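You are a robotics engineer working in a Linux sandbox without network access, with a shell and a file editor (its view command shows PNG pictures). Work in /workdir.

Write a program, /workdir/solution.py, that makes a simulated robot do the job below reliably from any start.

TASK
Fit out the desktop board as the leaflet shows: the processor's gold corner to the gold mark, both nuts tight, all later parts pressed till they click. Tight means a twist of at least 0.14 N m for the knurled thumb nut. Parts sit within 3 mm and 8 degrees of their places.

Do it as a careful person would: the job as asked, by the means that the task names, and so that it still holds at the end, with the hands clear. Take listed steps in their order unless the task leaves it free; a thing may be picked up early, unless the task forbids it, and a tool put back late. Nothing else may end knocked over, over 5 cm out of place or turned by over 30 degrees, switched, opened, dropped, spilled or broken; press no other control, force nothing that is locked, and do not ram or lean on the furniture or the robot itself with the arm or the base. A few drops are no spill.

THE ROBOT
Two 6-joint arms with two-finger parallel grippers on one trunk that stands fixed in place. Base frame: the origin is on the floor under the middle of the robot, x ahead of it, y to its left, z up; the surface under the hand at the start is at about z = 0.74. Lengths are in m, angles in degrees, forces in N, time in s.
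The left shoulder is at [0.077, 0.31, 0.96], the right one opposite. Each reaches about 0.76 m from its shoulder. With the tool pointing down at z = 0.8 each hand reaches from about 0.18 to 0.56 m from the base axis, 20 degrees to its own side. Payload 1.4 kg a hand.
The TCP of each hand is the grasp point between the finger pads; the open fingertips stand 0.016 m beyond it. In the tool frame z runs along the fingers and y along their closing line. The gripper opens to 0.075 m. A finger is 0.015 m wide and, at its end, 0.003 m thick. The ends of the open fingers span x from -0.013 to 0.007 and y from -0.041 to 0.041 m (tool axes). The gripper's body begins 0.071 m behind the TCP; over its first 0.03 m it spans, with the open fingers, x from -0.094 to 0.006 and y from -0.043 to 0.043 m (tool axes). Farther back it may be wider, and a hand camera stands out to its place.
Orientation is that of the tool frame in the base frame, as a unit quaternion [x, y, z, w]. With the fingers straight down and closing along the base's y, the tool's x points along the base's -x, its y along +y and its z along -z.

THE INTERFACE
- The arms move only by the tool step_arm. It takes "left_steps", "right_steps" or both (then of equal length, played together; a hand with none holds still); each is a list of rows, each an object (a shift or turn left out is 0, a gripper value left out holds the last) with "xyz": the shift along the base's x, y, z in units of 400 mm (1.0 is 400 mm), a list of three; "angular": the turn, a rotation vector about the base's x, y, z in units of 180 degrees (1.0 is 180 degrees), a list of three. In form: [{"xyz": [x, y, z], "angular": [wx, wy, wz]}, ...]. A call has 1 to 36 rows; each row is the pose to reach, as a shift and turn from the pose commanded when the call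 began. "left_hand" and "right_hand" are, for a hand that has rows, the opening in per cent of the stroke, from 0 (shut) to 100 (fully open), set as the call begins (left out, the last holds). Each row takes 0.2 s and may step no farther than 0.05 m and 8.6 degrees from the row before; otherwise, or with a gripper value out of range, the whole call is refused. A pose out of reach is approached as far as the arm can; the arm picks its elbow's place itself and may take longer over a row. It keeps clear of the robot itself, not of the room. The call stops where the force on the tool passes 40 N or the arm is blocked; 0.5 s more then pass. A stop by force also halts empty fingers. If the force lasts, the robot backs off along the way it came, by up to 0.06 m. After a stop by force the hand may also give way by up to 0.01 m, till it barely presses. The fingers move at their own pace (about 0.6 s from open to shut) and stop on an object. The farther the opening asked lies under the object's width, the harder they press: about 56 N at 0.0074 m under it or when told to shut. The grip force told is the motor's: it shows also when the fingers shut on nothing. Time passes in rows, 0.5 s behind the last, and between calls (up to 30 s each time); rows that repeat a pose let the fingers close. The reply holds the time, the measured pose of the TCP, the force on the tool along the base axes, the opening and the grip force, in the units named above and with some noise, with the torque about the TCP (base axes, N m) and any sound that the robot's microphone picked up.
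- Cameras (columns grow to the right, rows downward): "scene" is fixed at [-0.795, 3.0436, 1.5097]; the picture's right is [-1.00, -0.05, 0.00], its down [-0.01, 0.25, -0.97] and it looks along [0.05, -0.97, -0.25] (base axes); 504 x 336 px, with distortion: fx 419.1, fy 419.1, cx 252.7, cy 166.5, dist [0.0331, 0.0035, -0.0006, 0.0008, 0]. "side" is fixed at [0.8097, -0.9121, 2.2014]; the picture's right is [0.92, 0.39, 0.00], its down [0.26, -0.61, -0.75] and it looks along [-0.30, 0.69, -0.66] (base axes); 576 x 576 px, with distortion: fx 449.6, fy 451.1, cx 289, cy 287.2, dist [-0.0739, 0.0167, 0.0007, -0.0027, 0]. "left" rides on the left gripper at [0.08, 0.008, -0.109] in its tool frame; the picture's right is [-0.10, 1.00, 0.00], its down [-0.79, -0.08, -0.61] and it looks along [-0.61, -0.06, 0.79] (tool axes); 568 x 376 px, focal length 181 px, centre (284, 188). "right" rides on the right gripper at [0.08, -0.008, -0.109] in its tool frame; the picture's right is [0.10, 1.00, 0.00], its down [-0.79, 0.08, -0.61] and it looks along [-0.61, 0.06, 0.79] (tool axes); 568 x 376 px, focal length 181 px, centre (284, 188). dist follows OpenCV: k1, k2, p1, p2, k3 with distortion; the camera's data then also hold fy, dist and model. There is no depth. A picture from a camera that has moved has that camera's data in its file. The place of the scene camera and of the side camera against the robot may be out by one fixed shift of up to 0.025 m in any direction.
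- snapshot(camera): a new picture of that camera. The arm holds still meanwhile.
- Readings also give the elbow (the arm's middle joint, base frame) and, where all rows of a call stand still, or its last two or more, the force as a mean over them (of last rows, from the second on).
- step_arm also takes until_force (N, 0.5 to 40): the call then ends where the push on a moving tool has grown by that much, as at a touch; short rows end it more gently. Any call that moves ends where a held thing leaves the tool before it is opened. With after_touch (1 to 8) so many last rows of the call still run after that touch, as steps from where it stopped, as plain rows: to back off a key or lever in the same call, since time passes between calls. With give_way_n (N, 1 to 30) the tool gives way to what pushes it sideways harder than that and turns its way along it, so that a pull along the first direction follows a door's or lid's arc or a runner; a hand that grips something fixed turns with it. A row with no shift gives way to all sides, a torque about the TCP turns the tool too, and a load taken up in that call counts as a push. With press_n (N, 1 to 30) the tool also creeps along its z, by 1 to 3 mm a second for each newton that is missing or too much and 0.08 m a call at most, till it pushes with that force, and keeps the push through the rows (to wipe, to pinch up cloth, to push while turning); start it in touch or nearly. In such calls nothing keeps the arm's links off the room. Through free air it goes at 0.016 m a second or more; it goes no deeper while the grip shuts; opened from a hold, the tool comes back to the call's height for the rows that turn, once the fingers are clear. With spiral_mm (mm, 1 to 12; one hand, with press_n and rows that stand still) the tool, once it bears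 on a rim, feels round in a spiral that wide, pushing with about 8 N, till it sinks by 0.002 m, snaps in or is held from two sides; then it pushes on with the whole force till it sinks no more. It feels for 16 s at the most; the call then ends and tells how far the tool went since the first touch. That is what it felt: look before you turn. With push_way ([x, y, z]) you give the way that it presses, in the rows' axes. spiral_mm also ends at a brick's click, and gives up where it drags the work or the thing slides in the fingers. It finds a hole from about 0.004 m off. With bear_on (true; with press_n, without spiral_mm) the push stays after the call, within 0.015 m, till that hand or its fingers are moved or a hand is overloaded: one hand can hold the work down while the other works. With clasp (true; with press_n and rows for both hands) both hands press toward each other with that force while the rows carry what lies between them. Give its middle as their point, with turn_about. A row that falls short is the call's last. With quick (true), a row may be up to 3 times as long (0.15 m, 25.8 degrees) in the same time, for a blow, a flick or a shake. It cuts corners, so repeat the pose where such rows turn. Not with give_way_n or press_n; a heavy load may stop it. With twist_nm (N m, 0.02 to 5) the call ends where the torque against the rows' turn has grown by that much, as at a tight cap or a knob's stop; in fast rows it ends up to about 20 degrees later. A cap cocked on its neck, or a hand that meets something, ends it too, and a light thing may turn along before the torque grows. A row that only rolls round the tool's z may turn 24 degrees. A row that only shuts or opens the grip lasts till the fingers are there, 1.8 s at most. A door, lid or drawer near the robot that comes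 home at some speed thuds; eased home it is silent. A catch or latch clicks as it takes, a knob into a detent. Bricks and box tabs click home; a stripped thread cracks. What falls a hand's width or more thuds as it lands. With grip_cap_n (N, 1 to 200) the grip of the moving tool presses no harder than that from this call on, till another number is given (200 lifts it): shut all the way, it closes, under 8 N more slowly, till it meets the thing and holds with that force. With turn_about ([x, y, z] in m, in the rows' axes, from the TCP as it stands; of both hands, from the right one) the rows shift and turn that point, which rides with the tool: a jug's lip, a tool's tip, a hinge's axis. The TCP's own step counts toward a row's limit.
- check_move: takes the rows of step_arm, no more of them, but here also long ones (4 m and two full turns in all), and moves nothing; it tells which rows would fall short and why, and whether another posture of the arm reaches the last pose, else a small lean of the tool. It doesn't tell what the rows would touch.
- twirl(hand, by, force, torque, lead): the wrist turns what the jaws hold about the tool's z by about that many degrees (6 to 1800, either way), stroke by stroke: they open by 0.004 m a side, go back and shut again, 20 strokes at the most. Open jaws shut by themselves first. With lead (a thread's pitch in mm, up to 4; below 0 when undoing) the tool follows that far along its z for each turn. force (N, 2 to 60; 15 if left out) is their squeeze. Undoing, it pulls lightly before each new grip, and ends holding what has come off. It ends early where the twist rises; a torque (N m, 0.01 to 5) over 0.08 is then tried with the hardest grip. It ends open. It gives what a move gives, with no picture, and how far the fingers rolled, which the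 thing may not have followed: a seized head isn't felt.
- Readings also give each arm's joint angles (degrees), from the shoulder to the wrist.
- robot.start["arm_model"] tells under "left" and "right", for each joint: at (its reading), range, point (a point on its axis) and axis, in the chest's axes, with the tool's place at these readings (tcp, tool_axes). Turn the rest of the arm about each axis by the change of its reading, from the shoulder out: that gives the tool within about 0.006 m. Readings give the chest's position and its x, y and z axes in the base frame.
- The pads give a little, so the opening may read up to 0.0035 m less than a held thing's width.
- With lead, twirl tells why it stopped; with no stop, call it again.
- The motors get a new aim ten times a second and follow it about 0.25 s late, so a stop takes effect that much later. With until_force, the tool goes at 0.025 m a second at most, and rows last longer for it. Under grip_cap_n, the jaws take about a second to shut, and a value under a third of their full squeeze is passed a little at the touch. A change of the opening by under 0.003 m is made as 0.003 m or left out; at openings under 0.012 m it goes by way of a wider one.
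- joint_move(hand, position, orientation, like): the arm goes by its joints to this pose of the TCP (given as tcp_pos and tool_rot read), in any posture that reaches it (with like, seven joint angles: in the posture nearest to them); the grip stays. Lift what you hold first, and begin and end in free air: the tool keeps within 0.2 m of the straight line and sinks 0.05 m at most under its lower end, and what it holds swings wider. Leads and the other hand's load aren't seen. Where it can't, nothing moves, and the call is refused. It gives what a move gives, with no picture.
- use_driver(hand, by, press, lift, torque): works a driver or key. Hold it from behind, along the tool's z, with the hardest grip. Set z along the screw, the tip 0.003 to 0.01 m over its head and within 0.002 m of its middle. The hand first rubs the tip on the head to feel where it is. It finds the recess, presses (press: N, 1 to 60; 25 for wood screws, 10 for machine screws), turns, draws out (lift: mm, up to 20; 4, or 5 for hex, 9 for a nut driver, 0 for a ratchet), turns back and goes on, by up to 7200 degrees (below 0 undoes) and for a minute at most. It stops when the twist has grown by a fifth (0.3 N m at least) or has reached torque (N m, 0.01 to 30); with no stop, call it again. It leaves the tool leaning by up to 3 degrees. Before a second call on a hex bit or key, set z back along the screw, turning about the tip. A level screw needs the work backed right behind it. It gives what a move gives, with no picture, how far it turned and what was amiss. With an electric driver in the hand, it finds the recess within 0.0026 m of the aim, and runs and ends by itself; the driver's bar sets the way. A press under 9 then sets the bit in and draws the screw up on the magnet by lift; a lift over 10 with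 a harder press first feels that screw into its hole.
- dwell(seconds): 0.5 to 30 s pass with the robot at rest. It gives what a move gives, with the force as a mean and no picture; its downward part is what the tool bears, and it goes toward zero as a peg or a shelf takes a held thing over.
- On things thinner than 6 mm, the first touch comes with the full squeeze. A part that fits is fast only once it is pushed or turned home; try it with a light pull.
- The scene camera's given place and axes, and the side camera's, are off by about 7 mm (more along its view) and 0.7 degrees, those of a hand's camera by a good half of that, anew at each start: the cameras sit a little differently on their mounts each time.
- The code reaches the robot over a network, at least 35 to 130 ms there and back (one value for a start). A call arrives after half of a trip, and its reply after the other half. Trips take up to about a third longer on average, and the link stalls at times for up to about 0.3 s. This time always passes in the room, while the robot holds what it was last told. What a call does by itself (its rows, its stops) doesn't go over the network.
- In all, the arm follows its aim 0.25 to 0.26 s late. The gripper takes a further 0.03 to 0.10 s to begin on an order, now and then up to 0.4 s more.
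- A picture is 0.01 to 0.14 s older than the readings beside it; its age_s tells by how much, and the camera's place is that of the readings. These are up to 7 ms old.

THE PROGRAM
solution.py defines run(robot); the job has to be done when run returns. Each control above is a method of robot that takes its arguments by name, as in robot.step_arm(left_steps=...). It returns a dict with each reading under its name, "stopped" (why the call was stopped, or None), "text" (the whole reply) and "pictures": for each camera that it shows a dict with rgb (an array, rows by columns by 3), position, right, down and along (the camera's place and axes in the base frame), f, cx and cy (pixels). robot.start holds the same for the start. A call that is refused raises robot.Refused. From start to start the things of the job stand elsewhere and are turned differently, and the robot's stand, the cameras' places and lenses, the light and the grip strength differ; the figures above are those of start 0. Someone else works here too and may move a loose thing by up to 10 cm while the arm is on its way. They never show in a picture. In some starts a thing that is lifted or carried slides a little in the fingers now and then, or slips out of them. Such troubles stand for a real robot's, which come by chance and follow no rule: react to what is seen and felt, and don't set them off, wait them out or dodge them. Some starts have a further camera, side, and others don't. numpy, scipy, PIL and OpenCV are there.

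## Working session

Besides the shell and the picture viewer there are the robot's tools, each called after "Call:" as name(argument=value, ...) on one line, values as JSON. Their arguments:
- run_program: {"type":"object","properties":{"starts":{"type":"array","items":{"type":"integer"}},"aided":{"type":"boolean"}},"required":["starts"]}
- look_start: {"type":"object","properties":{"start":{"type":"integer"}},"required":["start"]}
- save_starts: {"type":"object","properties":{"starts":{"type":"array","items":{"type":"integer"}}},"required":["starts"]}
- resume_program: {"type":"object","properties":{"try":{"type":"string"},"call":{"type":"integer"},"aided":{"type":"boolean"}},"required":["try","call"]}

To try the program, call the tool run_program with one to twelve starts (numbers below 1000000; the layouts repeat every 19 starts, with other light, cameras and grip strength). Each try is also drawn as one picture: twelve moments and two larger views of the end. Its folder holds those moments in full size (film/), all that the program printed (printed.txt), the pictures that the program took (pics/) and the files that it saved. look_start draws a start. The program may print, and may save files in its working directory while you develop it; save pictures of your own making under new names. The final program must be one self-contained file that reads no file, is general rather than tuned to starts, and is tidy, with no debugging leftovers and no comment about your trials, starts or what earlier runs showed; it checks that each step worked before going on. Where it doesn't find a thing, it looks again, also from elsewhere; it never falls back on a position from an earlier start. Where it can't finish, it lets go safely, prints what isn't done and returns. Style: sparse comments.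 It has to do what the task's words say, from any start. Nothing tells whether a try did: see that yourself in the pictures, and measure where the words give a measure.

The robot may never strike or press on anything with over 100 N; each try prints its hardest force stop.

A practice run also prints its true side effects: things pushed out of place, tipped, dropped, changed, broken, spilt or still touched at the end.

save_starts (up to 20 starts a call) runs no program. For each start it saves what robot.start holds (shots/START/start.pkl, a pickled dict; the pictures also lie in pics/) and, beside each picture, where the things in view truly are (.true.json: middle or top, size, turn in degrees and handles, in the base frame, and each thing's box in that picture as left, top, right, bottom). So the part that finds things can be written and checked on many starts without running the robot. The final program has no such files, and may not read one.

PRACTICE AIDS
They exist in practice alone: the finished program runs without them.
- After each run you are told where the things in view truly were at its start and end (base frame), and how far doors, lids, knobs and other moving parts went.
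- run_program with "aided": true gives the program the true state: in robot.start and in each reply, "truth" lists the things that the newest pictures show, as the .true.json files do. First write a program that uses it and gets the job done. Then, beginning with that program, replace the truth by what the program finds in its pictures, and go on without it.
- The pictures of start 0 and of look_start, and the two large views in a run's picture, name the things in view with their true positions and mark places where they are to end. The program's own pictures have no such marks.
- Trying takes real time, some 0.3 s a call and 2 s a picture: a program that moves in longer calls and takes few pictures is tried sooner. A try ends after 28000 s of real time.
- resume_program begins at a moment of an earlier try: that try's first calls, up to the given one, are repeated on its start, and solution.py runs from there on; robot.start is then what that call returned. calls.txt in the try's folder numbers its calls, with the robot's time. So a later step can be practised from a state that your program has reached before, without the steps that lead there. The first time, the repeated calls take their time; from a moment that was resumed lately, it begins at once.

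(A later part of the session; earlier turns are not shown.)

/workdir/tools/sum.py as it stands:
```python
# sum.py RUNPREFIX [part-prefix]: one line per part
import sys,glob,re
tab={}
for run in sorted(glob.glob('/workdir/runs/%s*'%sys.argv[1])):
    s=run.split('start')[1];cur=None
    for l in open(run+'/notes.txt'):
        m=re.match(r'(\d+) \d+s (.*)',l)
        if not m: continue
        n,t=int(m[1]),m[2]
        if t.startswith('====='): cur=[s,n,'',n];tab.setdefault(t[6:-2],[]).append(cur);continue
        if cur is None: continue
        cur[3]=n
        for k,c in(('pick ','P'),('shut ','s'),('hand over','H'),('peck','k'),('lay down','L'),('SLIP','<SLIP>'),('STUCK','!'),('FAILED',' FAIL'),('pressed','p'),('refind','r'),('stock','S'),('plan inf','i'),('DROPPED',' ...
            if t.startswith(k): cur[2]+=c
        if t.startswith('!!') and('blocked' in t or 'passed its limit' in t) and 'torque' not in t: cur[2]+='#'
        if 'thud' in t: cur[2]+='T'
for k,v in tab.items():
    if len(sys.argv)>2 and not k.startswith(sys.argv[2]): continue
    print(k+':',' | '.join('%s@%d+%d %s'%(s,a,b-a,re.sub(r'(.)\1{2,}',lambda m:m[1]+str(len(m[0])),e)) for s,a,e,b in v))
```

Call:
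run_program(starts=[133,134,136,138,141,142,145,146,147,149,150,151], aided=true)

```text
start 133: the program ran to its end; ended at 3371 s after 1288 calls; force stops 0; side effects: none; picture: runs/049_start133/film.png
truly, at the start (base frame, m): desktop processor middle [0.407, -0.19, 0.756], turned -89.0 degrees; socket frame middle [0.417, -0.317, 0.757], turned -89.0 degrees; finned cooler middle [0.392, -0.056, 0.757], turned -97.0 degrees; knurled thumb nut middle [0.735, -0.017, 0.752], turned -45.0 degrees; knurled thumb nut middle [0.62, -0.183, 0.752], turned -167.0 degrees; cooler fan middle [0.595, -0.271, 0.747], turned 56.0 degrees; red memory stick middle [0.435, 0.401, 0.763], turned -91.0 degrees; red memory stick middle [0.435, 0.355, 0.763], turned -91.0 degrees; stick drive middle [0.488, -0.204, 0.755], turned -89.0 degrees; drive heat sink middle [0.493, -0.314, 0.758], turned -89.0 degrees; long heat sink middle [0.702, -0.185, 0.747], turned 73.0 degrees; long heat sink middle [0.376, 0.062, 0.747], turned 50.0 degrees; square heat sink middle [0.712, 0.308, 0.747], turned 173.0 degrees; twin fan video card middle [0.647, 0.318, 0.781], turned -91.0 degrees; fast network card middle [0.44, 0.233, 0.75], turned -141.0 degrees; wireless module middle [0.422, 0.147, 0.747], turned 1.0 degrees
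truly, at the end (base frame, m): desktop processor middle [0.514, 0.01, 0.76], turned -90.0 degrees; socket frame middle [0.514, 0.01, 0.758], turned -90.0 degrees; finned cooler middle [0.514, 0.011, 0.781], turned -90.0 degrees; knurled thumb nut middle [0.514, -0.048, 0.785], turned 107.0 degrees; knurled thumb nut middle [0.514, 0.068, 0.784], turned 8.0 degrees; cooler fan middle [0.514, 0.011, 0.802], turned 90.0 degrees; red memory stick middle [0.52, 0.131, 0.773], turned -90.0 degrees; red memory stick middle [0.52, 0.111, 0.773], turned -90.0 degrees; stick drive middle [0.576, 0.005, 0.758], turned -90.0 degrees; drive heat sink middle [0.576, 0.005, 0.766], turned -90.0 degrees; long heat sink middle [0.453, -0.023, 0.768], turned 90.0 degrees; long heat sink middle [0.453, 0.043, 0.768], turned -90.0 degrees; square heat sink middle [0.624, 0.063, 0.763], turned 90.0 degrees; clock cell middle [0.58, 0.075, 0.765], turned -90.0 degrees; twin fan video card middle [0.647, 0.318, 0.781], turned -91.0 degrees; fast network card middle [0.609, -0.058, 0.783], turned -90.0 degrees
Trouble with the thumb nut: the thumb nut could not be picked up
Trouble with the thumb nut: there is no way to get the thumb nut to its place
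proc:32 sock:28 cool:33 thum:105 THUM:334 fan:27 squa:105 long:41 long:34 cloc:50 stic:44 driv:30 memo:33 memo:29 secu:59 buzz:115 star:50 wire:37 netw:57

start 134: the program ran to its end; ended at 3331 s after 1276 calls; force stops 1, the hardest at 40 N; side effects: none; picture: runs/049_start134/film.png
truly, at the start (base frame, m): desktop processor middle [0.404, -0.282, 0.756], turned -93.0 degrees; socket frame middle [0.404, -0.409, 0.757], turned -93.0 degrees; finned cooler middle [0.572, -0.335, 0.757], turned -87.0 degrees; knurled thumb nut middle [0.698, -0.263, 0.752], turned -160.0 degrees; knurled thumb nut middle [0.363, -0.155, 0.752], turned -63.0 degrees; cooler fan middle [0.742, -0.361, 0.747], turned 123.0 degrees; red memory stick middle [0.428, 0.293, 0.763], turned -93.0 degrees; red memory stick middle [0.425, 0.248, 0.763], turned -93.0 degrees; stick drive middle [0.483, -0.302, 0.755], turned -93.0 degrees; drive heat sink middle [0.48, -0.412, 0.758], turned -93.0 degrees; long heat sink middle [0.585, -0.241, 0.747], turned 30.0 degrees; long heat sink middle [0.362, -0.002, 0.747], turned -30.0 degrees; square heat sink middle [0.573, 0.325, 0.75], turned 84.0 degrees; twin fan video card middle [0.635, 0.201, 0.781], turned -93.0 degrees; fast network card middle [0.443, 0.335, 0.747], turned -175.0 degrees; wireless module middle [0.353, -0.077, 0.744], turned -29.0 degrees
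truly, at the end (base frame, m): desktop processor middle [0.49, -0.219, 0.746], turned -86.0 degrees; socket frame middle [0.514, -0.09, 0.758], turned -90.0 degrees; finned cooler middle [0.514, -0.09, 0.78], turned -90.0 degrees; knurled thumb nut middle [0.514, -0.148, 0.783], turned -84.0 degrees; knurled thumb nut middle [0.514, -0.032, 0.783], turned 44.0 degrees; cooler fan middle [0.507, -0.087, 0.804], turned -178.0 degrees; red memory stick middle [0.428, 0.293, 0.763], turned -93.0 degrees; red memory stick middle [0.52, 0.011, 0.773], turned -90.0 degrees; stick drive middle [0.576, -0.095, 0.758], turned -90.0 degrees; drive heat sink middle [0.576, -0.095, 0.766], turned 90.0 degrees; long heat sink middle [0.453, -0.123, 0.768], turned -90.0 degrees; long heat sink middle [0.453, -0.057, 0.768], turned 90.0 degrees; square heat sink middle [0.624, -0.037, 0.763], turned 0.0 degrees; clock cell middle [0.58, -0.025, 0.765], turned -90.0 degrees; twin fan video card middle [0.636, 0.202, 0.781], turned -93.0 degrees; fast network card middle [0.443, 0.335, 0.747], turned -175.0 degrees
Trouble with the processor: the processor was not found
Trouble with the processor: the processor was not found
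PROC:266 sock:38 cool:32 thum:135 thum:119 thum:27 fan:39 squa:38 long:91 long:59 cloc:73 stic:244 driv:32 memo:36

start 136: the program ran to its end; ended at 2832 s after 1214 calls; force stops 1, the hardest at 50 N; side effects: none; picture: runs/049_start136/film.png
truly, at the start (base frame, m): desktop processor middle [0.337, -0.31, 0.756], turned -89.0 degrees; socket frame middle [0.346, -0.437, 0.757], turned -89.0 degrees; finned cooler middle [0.541, -0.313, 0.757], turned -93.0 degrees; knurled thumb nut middle [0.713, -0.474, 0.752], turned -158.0 degrees; knurled thumb nut middle [0.613, -0.233, 0.752], turned 138.0 degrees; cooler fan middle [0.683, -0.307, 0.747], turned -86.0 degrees; red memory stick middle [0.386, 0.301, 0.763], turned -91.0 degrees; red memory stick middle [0.385, 0.255, 0.763], turned -91.0 degrees; stick drive middle [0.417, -0.325, 0.755], turned -89.0 degrees; drive heat sink middle [0.422, -0.435, 0.758], turned -89.0 degrees; long heat sink middle [0.519, -0.443, 0.747], turned 168.0 degrees; long heat sink middle [0.336, -0.034, 0.747], turned 72.0 degrees; clock cell middle [0.538, 0.137, 0.755], turned -91.0 degrees; twin fan video card middle [0.597, 0.219, 0.781], turned -91.0 degrees; fast network card middle [0.326, 0.056, 0.745], turned -162.0 degrees; wireless module middle [0.462, 0.12, 0.749], turned -34.0 degrees
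truly, at the end (base frame, m): finned cooler middle [0.463, -0.089, 0.781], turned -90.0 degrees; knurled thumb nut middle [0.464, -0.148, 0.784], turned 13.0 degrees; cooler fan middle [0.463, -0.089, 0.802], turned 0.0 degrees; red memory stick middle [0.47, 0.031, 0.773], turned -90.0 degrees; red memory stick middle [0.47, 0.011, 0.773], turned -90.0 degrees; drive heat sink middle [0.526, -0.095, 0.766], turned -90.0 degrees; long heat sink middle [0.403, -0.057, 0.768], turned -90.0 degrees; long heat sink middle [0.403, -0.123, 0.768], turned 90.0 degrees; square heat sink middle [0.574, -0.037, 0.763], turned -179.0 degrees; clock cell middle [0.53, -0.025, 0.765], turned -92.0 degrees; twin fan video card middle [0.612, -0.119, 0.791], turned -90.0 degrees; fast network card middle [0.559, -0.158, 0.783], turned -89.0 degrees; wireless module middle [0.57, -0.089, 0.772], turned -90.0 degrees; security module middle [0.616, -0.009, 0.768], turned 90.0 degrees; start key module middle [0.574, 0.023, 0.767], turned -90.0 degrees; board buzzer middle [0.616, 0.027, 0.763], turned 90.0 degrees
Trouble with the buzzer: there is no way to get the buzzer to its place
proc:28 sock:37 cool:30 thum:115 thum:109 thum:15 fan:36 squa:52 long:47 long:40 cloc:39 stic:38 driv:38 memo:35 memo:68 secu:33 buzz:82 star:152 wire:43 netw:55 vide:53

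start 138: the program ran to its end; ended at 2897 s after 1231 calls; force stops 0; side effects: none; picture: runs/049_start138/film.png
truly, at the start (base frame, m): desktop processor middle [0.42, -0.32, 0.756], turned -103.0 degrees; socket frame middle [0.398, -0.445, 0.757], turned -103.0 degrees; finned cooler middle [0.59, -0.433, 0.757], turned 91.0 degrees; knurled thumb nut middle [0.641, -0.228, 0.752], turned 175.0 degrees; knurled thumb nut middle [0.509, -0.238, 0.752], turned -97.0 degrees; cooler fan middle [0.656, -0.292, 0.747], turned 92.0 degrees; red memory stick middle [0.438, 0.294, 0.763], turned -95.0 degrees; red memory stick middle [0.434, 0.248, 0.763], turned -95.0 degrees; stick drive middle [0.495, -0.353, 0.755], turned -103.0 degrees; drive heat sink middle [0.472, -0.461, 0.758], turned -103.0 degrees; long heat sink middle [0.73, -0.439, 0.747], turned -24.0 degrees; long heat sink middle [0.349, 0.17, 0.752], turned 102.0 degrees; square heat sink middle [0.602, 0.283, 0.752], turned -18.0 degrees; clock cell middle [0.578, 0.12, 0.755], turned -95.0 degrees; twin fan video card middle [0.643, 0.197, 0.781], turned -95.0 degrees; fast network card middle [0.365, -0.031, 0.745], turned 127.0 degrees
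truly, at the end (base frame, m): desktop processor middle [0.514, -0.09, 0.76], turned -91.0 degrees; socket frame middle [0.514, -0.09, 0.758], turned -90.0 degrees; finned cooler middle [0.514, -0.09, 0.781], turned 89.0 degrees; knurled thumb nut middle [0.514, -0.148, 0.784], turned -3.0 degrees; cooler fan middle [0.514, -0.09, 0.802], turned 180.0 degrees; red memory stick middle [0.52, 0.031, 0.773], turned -90.0 degrees; red memory stick middle [0.52, 0.011, 0.773], turned -90.0 degrees; stick drive middle [0.576, -0.095, 0.758], turned -90.0 degrees; drive heat sink middle [0.576, -0.095, 0.766], turned -90.0 degrees; long heat sink middle [0.453, -0.123, 0.768], turned 90.0 degrees; long heat sink middle [0.453, -0.057, 0.768], turned -90.0 degrees; square heat sink middle [0.624, -0.037, 0.763], turned 0.0 degrees; clock cell middle [0.58, -0.025, 0.765], turned -88.0 degrees; twin fan video card middle [0.662, -0.119, 0.791], turned -90.0 degrees; fast network card middle [0.609, -0.158, 0.783], turned -89.0 degrees; wireless module middle [0.62, -0.089, 0.772], turned -91.0 degrees
proc:24 sock:28 cool:33 thum:126 thum:104 thum:15 fan:30 squa:34 long:45 long:42 cloc:98 stic:45 driv:65 memo:25 memo:31 secu:149 buzz:85 star:45 wire:38 netw:58 vide:64

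start 141: the program ran to its end; ended at 2620 s after 1097 calls; force stops 0; side effects: none; picture: runs/049_start141/film.png
truly, at the start (base frame, m): desktop processor middle [0.324, -0.253, 0.756], turned -84.0 degrees; socket frame middle [0.345, -0.379, 0.757], turned -84.0 degrees; finned cooler middle [0.536, -0.275, 0.757], turned -92.0 degrees; knurled thumb nut middle [0.686, -0.193, 0.752], turned 50.0 degrees; knurled thumb nut middle [0.69, -0.238, 0.752], turned -10.0 degrees; cooler fan middle [0.623, -0.277, 0.747], turned 28.0 degrees; red memory stick middle [0.388, 0.341, 0.763], turned -90.0 degrees; red memory stick middle [0.388, 0.295, 0.763], turned -90.0 degrees; stick drive middle [0.406, -0.26, 0.755], turned -84.0 degrees; drive heat sink middle [0.42, -0.37, 0.758], turned -84.0 degrees; long heat sink middle [0.566, -0.425, 0.747], turned 40.0 degrees; long heat sink middle [0.326, 0.063, 0.747], turned -1.0 degrees; square heat sink middle [0.556, 0.361, 0.752], turned 0.0 degrees; clock cell middle [0.542, 0.179, 0.755], turned -90.0 degrees; twin fan video card middle [0.6, 0.262, 0.781], turned -90.0 degrees; fast network card middle [0.4, 0.151, 0.748], turned 60.0 degrees
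truly, at the end (base frame, m): desktop processor middle [0.464, -0.04, 0.76], turned -90.0 degrees; socket frame middle [0.464, -0.039, 0.758], turned -90.0 degrees; finned cooler middle [0.465, -0.04, 0.781], turned -90.0 degrees; knurled thumb nut middle [0.464, -0.098, 0.783], turned 48.0 degrees; cooler fan middle [0.465, -0.04, 0.801], turned 90.0 degrees; red memory stick middle [0.47, 0.081, 0.773], turned -90.0 degrees; red memory stick middle [0.47, 0.061, 0.773], turned -90.0 degrees; stick drive middle [0.526, -0.045, 0.758], turned -90.0 degrees; drive heat sink middle [0.526, -0.045, 0.766], turned -90.0 degrees; long heat sink middle [0.403, -0.073, 0.768], turned 91.0 degrees; long heat sink middle [0.403, -0.007, 0.768], turned 90.0 degrees; square heat sink middle [0.574, 0.013, 0.763], turned 0.0 degrees; clock cell middle [0.53, 0.025, 0.765], turned -90.0 degrees; twin fan video card middle [0.613, -0.068, 0.791], turned -90.0 degrees; fast network card middle [0.559, -0.108, 0.783], turned -89.0 degrees; wireless module middle [0.57, -0.039, 0.772], turned -90.0 degrees
proc:28 sock:40 cool:33 thum:126 thum:108 thum:15 fan:37 squa:37 long:55 long:41 cloc:44 stic:43 driv:44 memo:34 memo:30 secu:72 buzz:58 star:40 wire:47 netw:55 vide:65

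start 142: the program ran to its end; ended at 2858 s after 1207 calls; force stops 0; side effects: none; picture: runs/049_start142/film.png
truly, at the start (base frame, m): desktop processor middle [0.345, -0.293, 0.756], turned -90.0 degrees; socket frame middle [0.352, -0.42, 0.757], turned -90.0 degrees; finned cooler middle [0.556, -0.312, 0.757], turned -99.0 degrees; knurled thumb nut middle [0.647, -0.42, 0.752], turned -10.0 degrees; knurled thumb nut middle [0.31, -0.12, 0.752], turned -12.0 degrees; cooler fan middle [0.787, -0.34, 0.747], turned 28.0 degrees; red memory stick middle [0.406, 0.287, 0.763], turned -90.0 degrees; red memory stick middle [0.406, 0.241, 0.763], turned -90.0 degrees; stick drive middle [0.425, -0.309, 0.755], turned -90.0 degrees; drive heat sink middle [0.428, -0.419, 0.758], turned -90.0 degrees; long heat sink middle [0.683, -0.311, 0.747], turned 107.0 degrees; long heat sink middle [0.631, 0.1, 0.751], turned 41.0 degrees; square heat sink middle [0.559, 0.171, 0.752], turned -173.0 degrees; twin fan video card middle [0.619, 0.21, 0.781], turned -90.0 degrees; fast network card middle [0.429, 0.11, 0.749], turned 124.0 degrees; wireless module middle [0.357, -0.021, 0.744], turned 34.0 degrees
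truly, at the end (base frame, m): desktop processor middle [0.464, -0.09, 0.76], turned -90.0 degrees; socket frame middle [0.464, -0.09, 0.758], turned -90.0 degrees; finned cooler middle [0.463, -0.089, 0.781], turned -90.0 degrees; knurled thumb nut middle [0.464, -0.148, 0.784], turned -47.0 degrees; knurled thumb nut middle [0.464, -0.032, 0.784], turned 143.0 degrees; cooler fan middle [0.463, -0.089, 0.801], turned 0.0 degrees; red memory stick middle [0.47, 0.031, 0.773], turned -90.0 degrees; red memory stick middle [0.47, 0.011, 0.773], turned -90.0 degrees; stick drive middle [0.526, -0.095, 0.758], turned -90.0 degrees; drive heat sink middle [0.526, -0.095, 0.766], turned -90.0 degrees; long heat sink middle [0.403, -0.123, 0.768], turned 90.0 degrees; long heat sink middle [0.403, -0.057, 0.768], turned 90.0 degrees; square heat sink middle [0.574, -0.037, 0.763], turned -180.0 degrees; clock cell middle [0.53, -0.025, 0.765], turned -90.0 degrees; twin fan video card middle [0.612, -0.119, 0.791], turned -90.0 degrees; fast network card middle [0.559, -0.158, 0.783], turned -90.0 degrees
Trouble with the buzzer: the buzzer does not go into its place
proc:21 sock:35 cool:27 thum:104 thum:106 thum:15 fan:67 squa:28 long:66 long:45 cloc:30 stic:43 driv:40 memo:29 memo:86 secu:64 buzz:132 star:41 wire:48 netw:47 vide:83

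start 145: the program ran to its end; ended at 3103 s after 1233 calls; force stops 0; side effects: none; picture: runs/049_start145/film.png
truly, at the start (base frame, m): desktop processor middle [0.345, -0.243, 0.756], turned -90.0 degrees; socket frame middle [0.352, -0.37, 0.757], turned -90.0 degrees; finned cooler middle [0.553, -0.256, 0.757], turned 89.0 degrees; knurled thumb nut middle [0.651, 0.094, 0.752], turned -99.0 degrees; knurled thumb nut middle [0.342, -0.125, 0.752], turned 31.0 degrees; cooler fan middle [0.534, -0.41, 0.747], turned -166.0 degrees; red memory stick middle [0.388, 0.341, 0.763], turned -90.0 degrees; red memory stick middle [0.388, 0.295, 0.763], turned -90.0 degrees; stick drive middle [0.425, -0.259, 0.755], turned -90.0 degrees; drive heat sink middle [0.428, -0.369, 0.758], turned -90.0 degrees; long heat sink middle [0.633, -0.248, 0.747], turned 44.0 degrees; long heat sink middle [0.286, 0.083, 0.747], turned -85.0 degrees; square heat sink middle [0.501, 0.342, 0.752], turned 41.0 degrees; twin fan video card middle [0.6, 0.262, 0.781], turned -90.0 degrees; fast network card middle [0.439, 0.132, 0.751], turned 107.0 degrees; security module middle [0.322, 0.205, 0.749], turned 27.0 degrees
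truly, at the end (base frame, m): desktop processor middle [0.464, -0.04, 0.76], turned -90.0 degrees; socket frame middle [0.464, -0.04, 0.758], turned -90.0 degrees; finned cooler middle [0.463, -0.04, 0.781], turned 90.0 degrees; cooler fan middle [0.463, -0.04, 0.801], turned 0.0 degrees; red memory stick middle [0.47, 0.081, 0.773], turned -90.0 degrees; red memory stick middle [0.47, 0.061, 0.773], turned -90.0 degrees; stick drive middle [0.526, -0.045, 0.758], turned -90.0 degrees; drive heat sink middle [0.526, -0.045, 0.766], turned -90.0 degrees; long heat sink middle [0.403, -0.073, 0.768], turned 90.0 degrees; long heat sink middle [0.403, -0.007, 0.768], turned -90.0 degrees; square heat sink middle [0.574, 0.013, 0.763], turned 0.0 degrees; clock cell middle [0.53, 0.025, 0.765], turned -89.0 degrees; twin fan video card middle [0.613, -0.068, 0.791], turned -90.0 degrees; fast network card middle [0.559, -0.107, 0.783], turned -90.0 degrees; wireless module middle [0.57, -0.039, 0.772], turned 89.0 degrees; security module middle [0.616, 0.041, 0.768], turned -90.0 degrees
Trouble with the buzzer: there is no way to get the buzzer to its place
Trouble with the buzzer: there is no way to get the buzzer to its place
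Trouble with the buzzer: there is no way to get the buzzer to its place
proc:40 sock:29 cool:36 thum:108 thum:111 thum:15 fan:36 squa:34 long:50 long:51 cloc:52 stic:45 driv:43 memo:36 memo:30 secu:84 BUZZ:83 star:132 wire:47 netw:54 vide:70

start 146: the program ran to its end; ended at 3481 s after 1464 calls; force stops 2, the hardest at 47 N; side effects: desktop security is still touched; picture: runs/049_start146/film.png
truly, at the start (base frame, m): desktop processor middle [0.371, -0.316, 0.756], turned -89.0 degrees; socket frame middle [0.38, -0.443, 0.757], turned -89.0 degrees; finned cooler middle [0.56, -0.34, 0.757], turned -68.0 degrees; knurled thumb nut middle [0.4, -0.154, 0.752], turned -123.0 degrees; knurled thumb nut middle [0.693, -0.289, 0.752], turned 83.0 degrees; cooler fan middle [0.719, -0.366, 0.747], turned 2.0 degrees; red memory stick middle [0.438, 0.291, 0.763], turned -90.0 degrees; red memory stick middle [0.438, 0.245, 0.763], turned -90.0 degrees; stick drive middle [0.451, -0.331, 0.755], turned -89.0 degrees; drive heat sink middle [0.456, -0.44, 0.758], turned -89.0 degrees; long heat sink middle [0.666, -0.479, 0.747], turned 81.0 degrees; long heat sink middle [0.601, 0.085, 0.747], turned 4.0 degrees; square heat sink middle [0.561, 0.327, 0.751], turned 11.0 degrees; clock cell middle [0.592, 0.129, 0.755], turned -90.0 degrees; twin fan video card middle [0.65, 0.212, 0.781], turned -90.0 degrees; fast network card middle [0.437, 0.082, 0.747], turned 178.0 degrees
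truly, at the end (base frame, m): desktop processor middle [0.514, -0.09, 0.76], turned -90.0 degrees; socket frame middle [0.514, -0.089, 0.758], turned -90.0 degrees; finned cooler middle [0.514, -0.09, 0.781], turned -90.0 degrees; knurled thumb nut middle [0.514, -0.032, 0.784], turned -53.0 degrees; knurled thumb nut middle [0.514, -0.148, 0.784], turned -116.0 degrees; cooler fan middle [0.514, -0.09, 0.801], turned 90.0 degrees; red memory stick middle [0.52, 0.031, 0.774], turned -90.0 degrees; red memory stick middle [0.52, 0.011, 0.773], turned -90.0 degrees; stick drive middle [0.576, -0.095, 0.758], turned -90.0 degrees; drive heat sink middle [0.576, -0.095, 0.766], turned -90.0 degrees; long heat sink middle [0.453, -0.057, 0.768], turned 90.0 degrees; long heat sink middle [0.453, -0.123, 0.768], turned -90.0 degrees; square heat sink middle [0.624, -0.037, 0.763], turned -90.0 degrees; clock cell middle [0.58, -0.025, 0.764], turned -90.0 degrees; twin fan video card middle [0.359, -0.185, 0.748], turned -91.0 degrees; fast network card middle [0.45, 0.086, 0.747], turned 167.0 degrees
proc:29 sock:43 cool:39 thum:129 thum:109 thum:15 fan:46 squa:231 long:49 long:40 cloc:157 stic:46 driv:51 memo:24 MEMO:258 SECU:150

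start 147: the program ran to its end; ended at 3416 s after 1354 calls; force stops 1, the hardest at 40 N; side effects: none; picture: runs/049_start147/film.png
truly, at the start (base frame, m): desktop processor middle [0.348, -0.312, 0.756], turned -92.0 degrees; socket frame middle [0.352, -0.439, 0.757], turned -92.0 degrees; finned cooler middle [0.52, -0.351, 0.757], turned -90.0 degrees; knurled thumb nut middle [0.647, -0.233, 0.752], turned 174.0 degrees; knurled thumb nut middle [0.653, -0.169, 0.752], turned -148.0 degrees; cooler fan middle [0.621, -0.468, 0.747], turned 29.0 degrees; red memory stick middle [0.41, 0.301, 0.763], turned -89.0 degrees; red memory stick middle [0.411, 0.255, 0.763], turned -89.0 degrees; stick drive middle [0.428, -0.33, 0.755], turned -92.0 degrees; drive heat sink middle [0.428, -0.44, 0.758], turned -92.0 degrees; long heat sink middle [0.769, -0.339, 0.747], turned 132.0 degrees; long heat sink middle [0.519, 0.338, 0.75], turned 45.0 degrees; square heat sink middle [0.649, 0.072, 0.75], turned 29.0 degrees; clock cell middle [0.566, 0.14, 0.755], turned -89.0 degrees; twin fan video card middle [0.623, 0.223, 0.781], turned -89.0 degrees; fast network card middle [0.398, 0.12, 0.751], turned -163.0 degrees
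truly, at the end (base frame, m): desktop processor middle [0.464, -0.09, 0.76], turned -90.0 degrees; socket frame middle [0.464, -0.09, 0.758], turned -90.0 degrees; finned cooler middle [0.464, -0.09, 0.781], turned -90.0 degrees; knurled thumb nut middle [0.464, -0.148, 0.784], turned 62.0 degrees; cooler fan middle [0.464, -0.089, 0.801], turned 90.0 degrees; red memory stick middle [0.47, 0.031, 0.773], turned -90.0 degrees; red memory stick middle [0.47, 0.011, 0.773], turned -90.0 degrees; stick drive middle [0.526, -0.095, 0.758], turned -90.0 degrees; drive heat sink middle [0.526, -0.095, 0.766], turned -90.0 degrees; long heat sink middle [0.403, -0.123, 0.768], turned -89.0 degrees; long heat sink middle [0.403, -0.057, 0.768], turned -89.0 degrees; square heat sink middle [0.574, -0.037, 0.763], turned 0.0 degrees; clock cell middle [0.53, -0.025, 0.765], turned -90.0 degrees; twin fan video card middle [0.654, -0.088, 0.757], turned -85.0 degrees; fast network card middle [0.559, -0.157, 0.783], turned -91.0 degrees; wireless module middle [0.57, -0.089, 0.772], turned -90.0 degrees
proc:21 sock:28 cool:30 thum:86 thum:115 thum:15 fan:31 squa:124 long:73 long:69 cloc:33 stic:43 driv:34 memo:37 memo:29 secu:68 buzz:89 star:53 wire:39 netw:51 VIDE:241

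start 149: the program ran to its end; ended at 3490 s after 1405 calls; force stops 0; side effects: desktop wireless is still touched; desktop wireless does not stay where it was left; picture: runs/049_start149/film.png
truly, at the start (base frame, m): desktop processor middle [0.366, -0.218, 0.756], turned -89.0 degrees; socket frame middle [0.374, -0.345, 0.757], turned -89.0 degrees; finned cooler middle [0.638, -0.205, 0.757], turned -114.0 degrees; knurled thumb nut middle [0.461, -0.12, 0.752], turned 130.0 degrees; knurled thumb nut middle [0.705, -0.079, 0.752], turned -44.0 degrees; cooler fan middle [0.723, -0.344, 0.747], turned -117.0 degrees; red memory stick middle [0.419, 0.378, 0.763], turned -86.0 degrees; red memory stick middle [0.422, 0.332, 0.763], turned -86.0 degrees; stick drive middle [0.446, -0.233, 0.755], turned -89.0 degrees; drive heat sink middle [0.45, -0.343, 0.758], turned -89.0 degrees; long heat sink middle [0.534, -0.304, 0.747], turned 1.0 degrees; long heat sink middle [0.406, 0.274, 0.752], turned 87.0 degrees; square heat sink middle [0.574, 0.389, 0.752], turned 36.0 degrees; clock cell middle [0.583, 0.226, 0.755], turned -86.0 degrees; twin fan video card middle [0.636, 0.312, 0.781], turned -86.0 degrees; fast network card middle [0.364, 0.163, 0.747], turned 97.0 degrees
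truly, at the end (base frame, m): desktop processor middle [0.514, 0.01, 0.76], turned -90.0 degrees; socket frame middle [0.514, 0.011, 0.758], turned -90.0 degrees; finned cooler middle [0.514, 0.011, 0.781], turned -90.0 degrees; knurled thumb nut middle [0.514, 0.068, 0.784], turned -89.0 degrees; knurled thumb nut middle [0.514, -0.048, 0.784], turned 19.0 degrees; cooler fan middle [0.514, 0.011, 0.802], turned -90.0 degrees; red memory stick middle [0.52, 0.131, 0.773], turned -90.0 degrees; red memory stick middle [0.52, 0.111, 0.773], turned -90.0 degrees; stick drive middle [0.576, 0.005, 0.758], turned -90.0 degrees; drive heat sink middle [0.576, 0.005, 0.766], turned -90.0 degrees; long heat sink middle [0.453, 0.043, 0.768], turned 90.0 degrees; long heat sink middle [0.453, -0.023, 0.768], turned -90.0 degrees; square heat sink middle [0.624, 0.063, 0.763], turned 0.0 degrees; clock cell middle [0.58, 0.075, 0.765], turned -90.0 degrees; twin fan video card middle [0.594, 0.308, 0.757], turned -87.0 degrees; fast network card middle [0.364, 0.163, 0.747], turned 97.0 degrees
Trouble with the buzzer: the buzzer could not be picked up
proc:25 sock:33 cool:35 thum:103 thum:113 thum:15 fan:33 squa:62 long:43 long:75 cloc:44 stic:48 driv:75 memo:29 memo:32 secu:46 BUZZ:280 star:93 WIRE:175

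start 150: the program ran to its end; ended at 3579 s after 1359 calls; force stops 1, the hardest at 40 N; side effects: none; picture: runs/049_start150/film.png
truly, at the start (base frame, m): desktop processor middle [0.401, -0.369, 0.756], turned -91.0 degrees; socket frame middle [0.407, -0.496, 0.757], turned -91.0 degrees; finned cooler middle [0.572, -0.387, 0.757], turned -87.0 degrees; knurled thumb nut middle [0.397, -0.05, 0.752], turned -81.0 degrees; knurled thumb nut middle [0.569, -0.288, 0.752], turned 13.0 degrees; cooler fan middle [0.733, -0.416, 0.747], turned 78.0 degrees; red memory stick middle [0.438, 0.231, 0.763], turned -87.0 degrees; red memory stick middle [0.44, 0.185, 0.763], turned -87.0 degrees; stick drive middle [0.481, -0.386, 0.755], turned -91.0 degrees; drive heat sink middle [0.483, -0.496, 0.758], turned -91.0 degrees; long heat sink middle [0.675, -0.529, 0.747], turned -91.0 degrees; long heat sink middle [0.702, -0.055, 0.749], turned -89.0 degrees; square heat sink middle [0.557, 0.041, 0.752], turned 90.0 degrees; twin fan video card middle [0.654, 0.161, 0.781], turned -87.0 degrees; fast network card middle [0.598, 0.17, 0.75], turned -92.0 degrees; wireless module middle [0.348, 0.117, 0.747], turned 87.0 degrees
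truly, at the end (base frame, m): desktop processor middle [0.514, -0.14, 0.76], turned -90.0 degrees; socket frame middle [0.514, -0.14, 0.758], turned -90.0 degrees; finned cooler middle [0.513, -0.14, 0.781], turned -90.0 degrees; knurled thumb nut middle [0.514, -0.198, 0.784], turned 165.0 degrees; knurled thumb nut middle [0.514, -0.082, 0.784], turned -62.0 degrees; cooler fan middle [0.513, -0.14, 0.801], turned 90.0 degrees; red memory stick middle [0.52, -0.019, 0.773], turned -90.0 degrees; red memory stick middle [0.52, -0.039, 0.773], turned -90.0 degrees; stick drive middle [0.576, -0.145, 0.758], turned -90.0 degrees; drive heat sink middle [0.576, -0.145, 0.766], turned -90.0 degrees; long heat sink middle [0.453, -0.107, 0.768], turned 90.0 degrees; long heat sink middle [0.708, -0.193, 0.747], turned -85.0 degrees; square heat sink middle [0.624, -0.087, 0.763], turned 90.0 degrees; twin fan video card middle [0.653, 0.163, 0.781], turned -87.0 degrees; fast network card middle [0.598, 0.171, 0.75], turned -92.0 degrees; wireless module middle [0.348, 0.117, 0.747], turned 88.0 degrees
Trouble with the long heat sink: the long heat sink could not be picked up
Trouble with the long heat sink: the long heat sink could not be picked up
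Trouble with the clock cell: the clock cell does not go into its place
proc:26 sock:28 cool:31 thum:89 thum:115 thum:15 fan:36 squa:59 long:84 LONG:280 cloc:129 stic:49 driv:74 memo:25 memo:37 secu:68 buzz:59 STAR:107

start 151: the program ran to its end; ended at 3598 s after 1450 calls; force stops 2, the hardest at 40 N; side effects: desktop memory0 on the floor; picture: runs/049_start151/film.png
truly, at the start (base frame, m): desktop processor middle [0.382, -0.316, 0.756], turned -89.0 degrees; socket frame middle [0.391, -0.443, 0.757], turned -89.0 degrees; finned cooler middle [0.765, -0.46, 0.757], turned 68.0 degrees; knurled thumb nut middle [0.547, -0.292, 0.752], turned 28.0 degrees; knurled thumb nut middle [0.651, -0.27, 0.752], turned -3.0 degrees; cooler fan middle [0.646, -0.466, 0.747], turned -157.0 degrees; red memory stick middle [0.438, 0.291, 0.763], turned -90.0 degrees; red memory stick middle [0.438, 0.245, 0.763], turned -90.0 degrees; stick drive middle [0.462, -0.33, 0.755], turned -89.0 degrees; drive heat sink middle [0.467, -0.44, 0.758], turned -89.0 degrees; long heat sink middle [0.623, -0.381, 0.747], turned 164.0 degrees; long heat sink middle [0.753, 0.216, 0.747], turned 128.0 degrees; square heat sink middle [0.537, 0.283, 0.752], turned 177.0 degrees; twin fan video card middle [0.651, 0.211, 0.781], turned -90.0 degrees; fast network card middle [0.373, -0.089, 0.745], turned -113.0 degrees; wireless module middle [0.545, 0.105, 0.75], turned -30.0 degrees
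truly, at the end (base frame, m): desktop processor middle [0.514, -0.09, 0.76], turned -90.0 degrees; socket frame middle [0.514, -0.09, 0.758], turned -90.0 degrees; finned cooler middle [0.514, -0.09, 0.781], turned 90.0 degrees; knurled thumb nut middle [0.514, -0.148, 0.784], turned 145.0 degrees; cooler fan middle [0.517, -0.083, 0.805], turned -98.0 degrees; red memory stick middle [0.475, 0.648, 0.003], turned -28.0 degrees; red memory stick middle [0.52, 0.011, 0.773], turned -90.0 degrees; stick drive middle [0.576, -0.095, 0.758], turned -90.0 degrees; drive heat sink middle [0.576, -0.095, 0.766], turned 90.0 degrees; long heat sink middle [0.453, -0.057, 0.768], turned -90.0 degrees; long heat sink middle [0.717, 0.156, 0.747], turned 137.0 degrees; square heat sink middle [0.624, -0.037, 0.763], turned 90.0 degrees; clock cell middle [0.58, -0.026, 0.765], turned -90.0 degrees; twin fan video card middle [0.636, -0.435, 0.748], turned 149.0 degrees; fast network card middle [0.373, -0.089, 0.745], turned -113.0 degrees; security module middle [0.485, 0.07, 0.744], turned 13.0 degrees
Trouble with the long heat sink: the long heat sink could not be picked up
Trouble with the long heat sink: the long heat sink lies out of reach
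Trouble with the clock cell: there is no way to get the clock cell to its place
Trouble with the memory stick: the memory stick could not be picked up
Trouble with the memory stick: the memory stick was not found
proc:25 sock:46 cool:46 thum:127 thum:106 thum:15 fan:50 squa:46 long:51 LONG:280 CLOC:280 stic:47 driv:39 memo:30 MEMO:215
```

```bash
cd /workdir && cp -r src dev/src_c22b && python3 tools/sum.py 049 | tr '|' '\n' | awk '{n=$0; sub(/.*\+/,"",n); split(n,a," "); if (a[1]>=95 || /FAIL|TIME/ || /:/) print}' | grep -v "^[a-z ]*: [0-9]*@[0-9]*+[0-9][0-9] " | cut -c1-110 | tr '\n' '|' | cut -c1-3800
```

```text
 134@47+266 Ps<SLIP>r4S4rS4r!r4S3rrS4r! FAIL |thumb nut: 133@138+105 Psk | 133@243+334 iDriDriDriDriDriDriDriDrP!r4S4rSSiDrPsHsHsHsHs!LPsk FAIL | 134@383+135 Psk | 134@518+119 Psk | 136@164+115 Psk | 136@279+109 Psk | 138@132+126 Psk | 138@258+104 Psk | 141@146+126 PrPsHsk | 141@272+108 Psk | 142@133+104 Psk | 142@237+106 Psk | 145@152+108 Psk | 145@260+111 Psk | 146@159+129 Psk | 146@288+109 Psk | 147@210+115 Psk | 149@139+103 Psk | 149@242+113 Psk | 150@222+115 Psk | 151@164+127 Psk | 151@291+106 Psk |square heat sink: 133@604+105 PsLPsk##nk##np | 146@458+231 PsLPsk#nk##nLPsk##nk#np | 147@371+124 P3sHsLPPsLPsk | 150@531+280 iDriDriDriDriDriDrP3!r4S3rrSSP9!r4S FAIL | 151@559+280 PsHsLiDriDriDriDriDriDriDriD!r4SSi!iDr4SSrSSiD FAIL| 138@528+98 PsHsHsHsk##np | 146@778+157 PsPsPsPsPsPsPsHsHsk##np | 150@811+129 PskHsHs!LPsk | 151@839+280 iPsLP3sHsHsHsHsHHs!LPsHsk##n#4p#5pPsk#n# FAIL| 134@964+244 Pskk#4p#4piPiPPs#HsHskp | 146@1056+258 Psk#n#3p#3pPsiPiPs<SLIP>r4SSPsHsk#4p#3p FAIL | 151@1235+215 P3sP3sPsPP!rPsPsTgr4S3rrS4r!r4 TIME| 138@792+149 PsHskk##nkk##nk##n##p | 146@1314+150 PsHsLiDriDriDriDriDrPsHsHs TIME |buzzer: 133@1029+115 PsLPsk4 | 142@856+132 PsLPs!LPskk##nk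 | 145@847+83 PsLPs!LPs!LPs!L FAIL | 149@857+280 PsLPsk<SLIP>r3iDiDiDiDiDiDiDiDiD!r4S3rrS4iDiDiDiDiDiDiD FAIL | 136@911+152 PPsHsk##n#4p#4pPs | 145@930+132 PsHsLiDriDriDrPsHsHsk## | 150@1252+107 iDrrgrgrS4 TIME| 149@1230+175 PsHsk##nk##nk4 TIME| 147@1113+241 Ps<SLIP>rPsHsHskkriDriDriDriDriDriDriDriDriD TIME|
```

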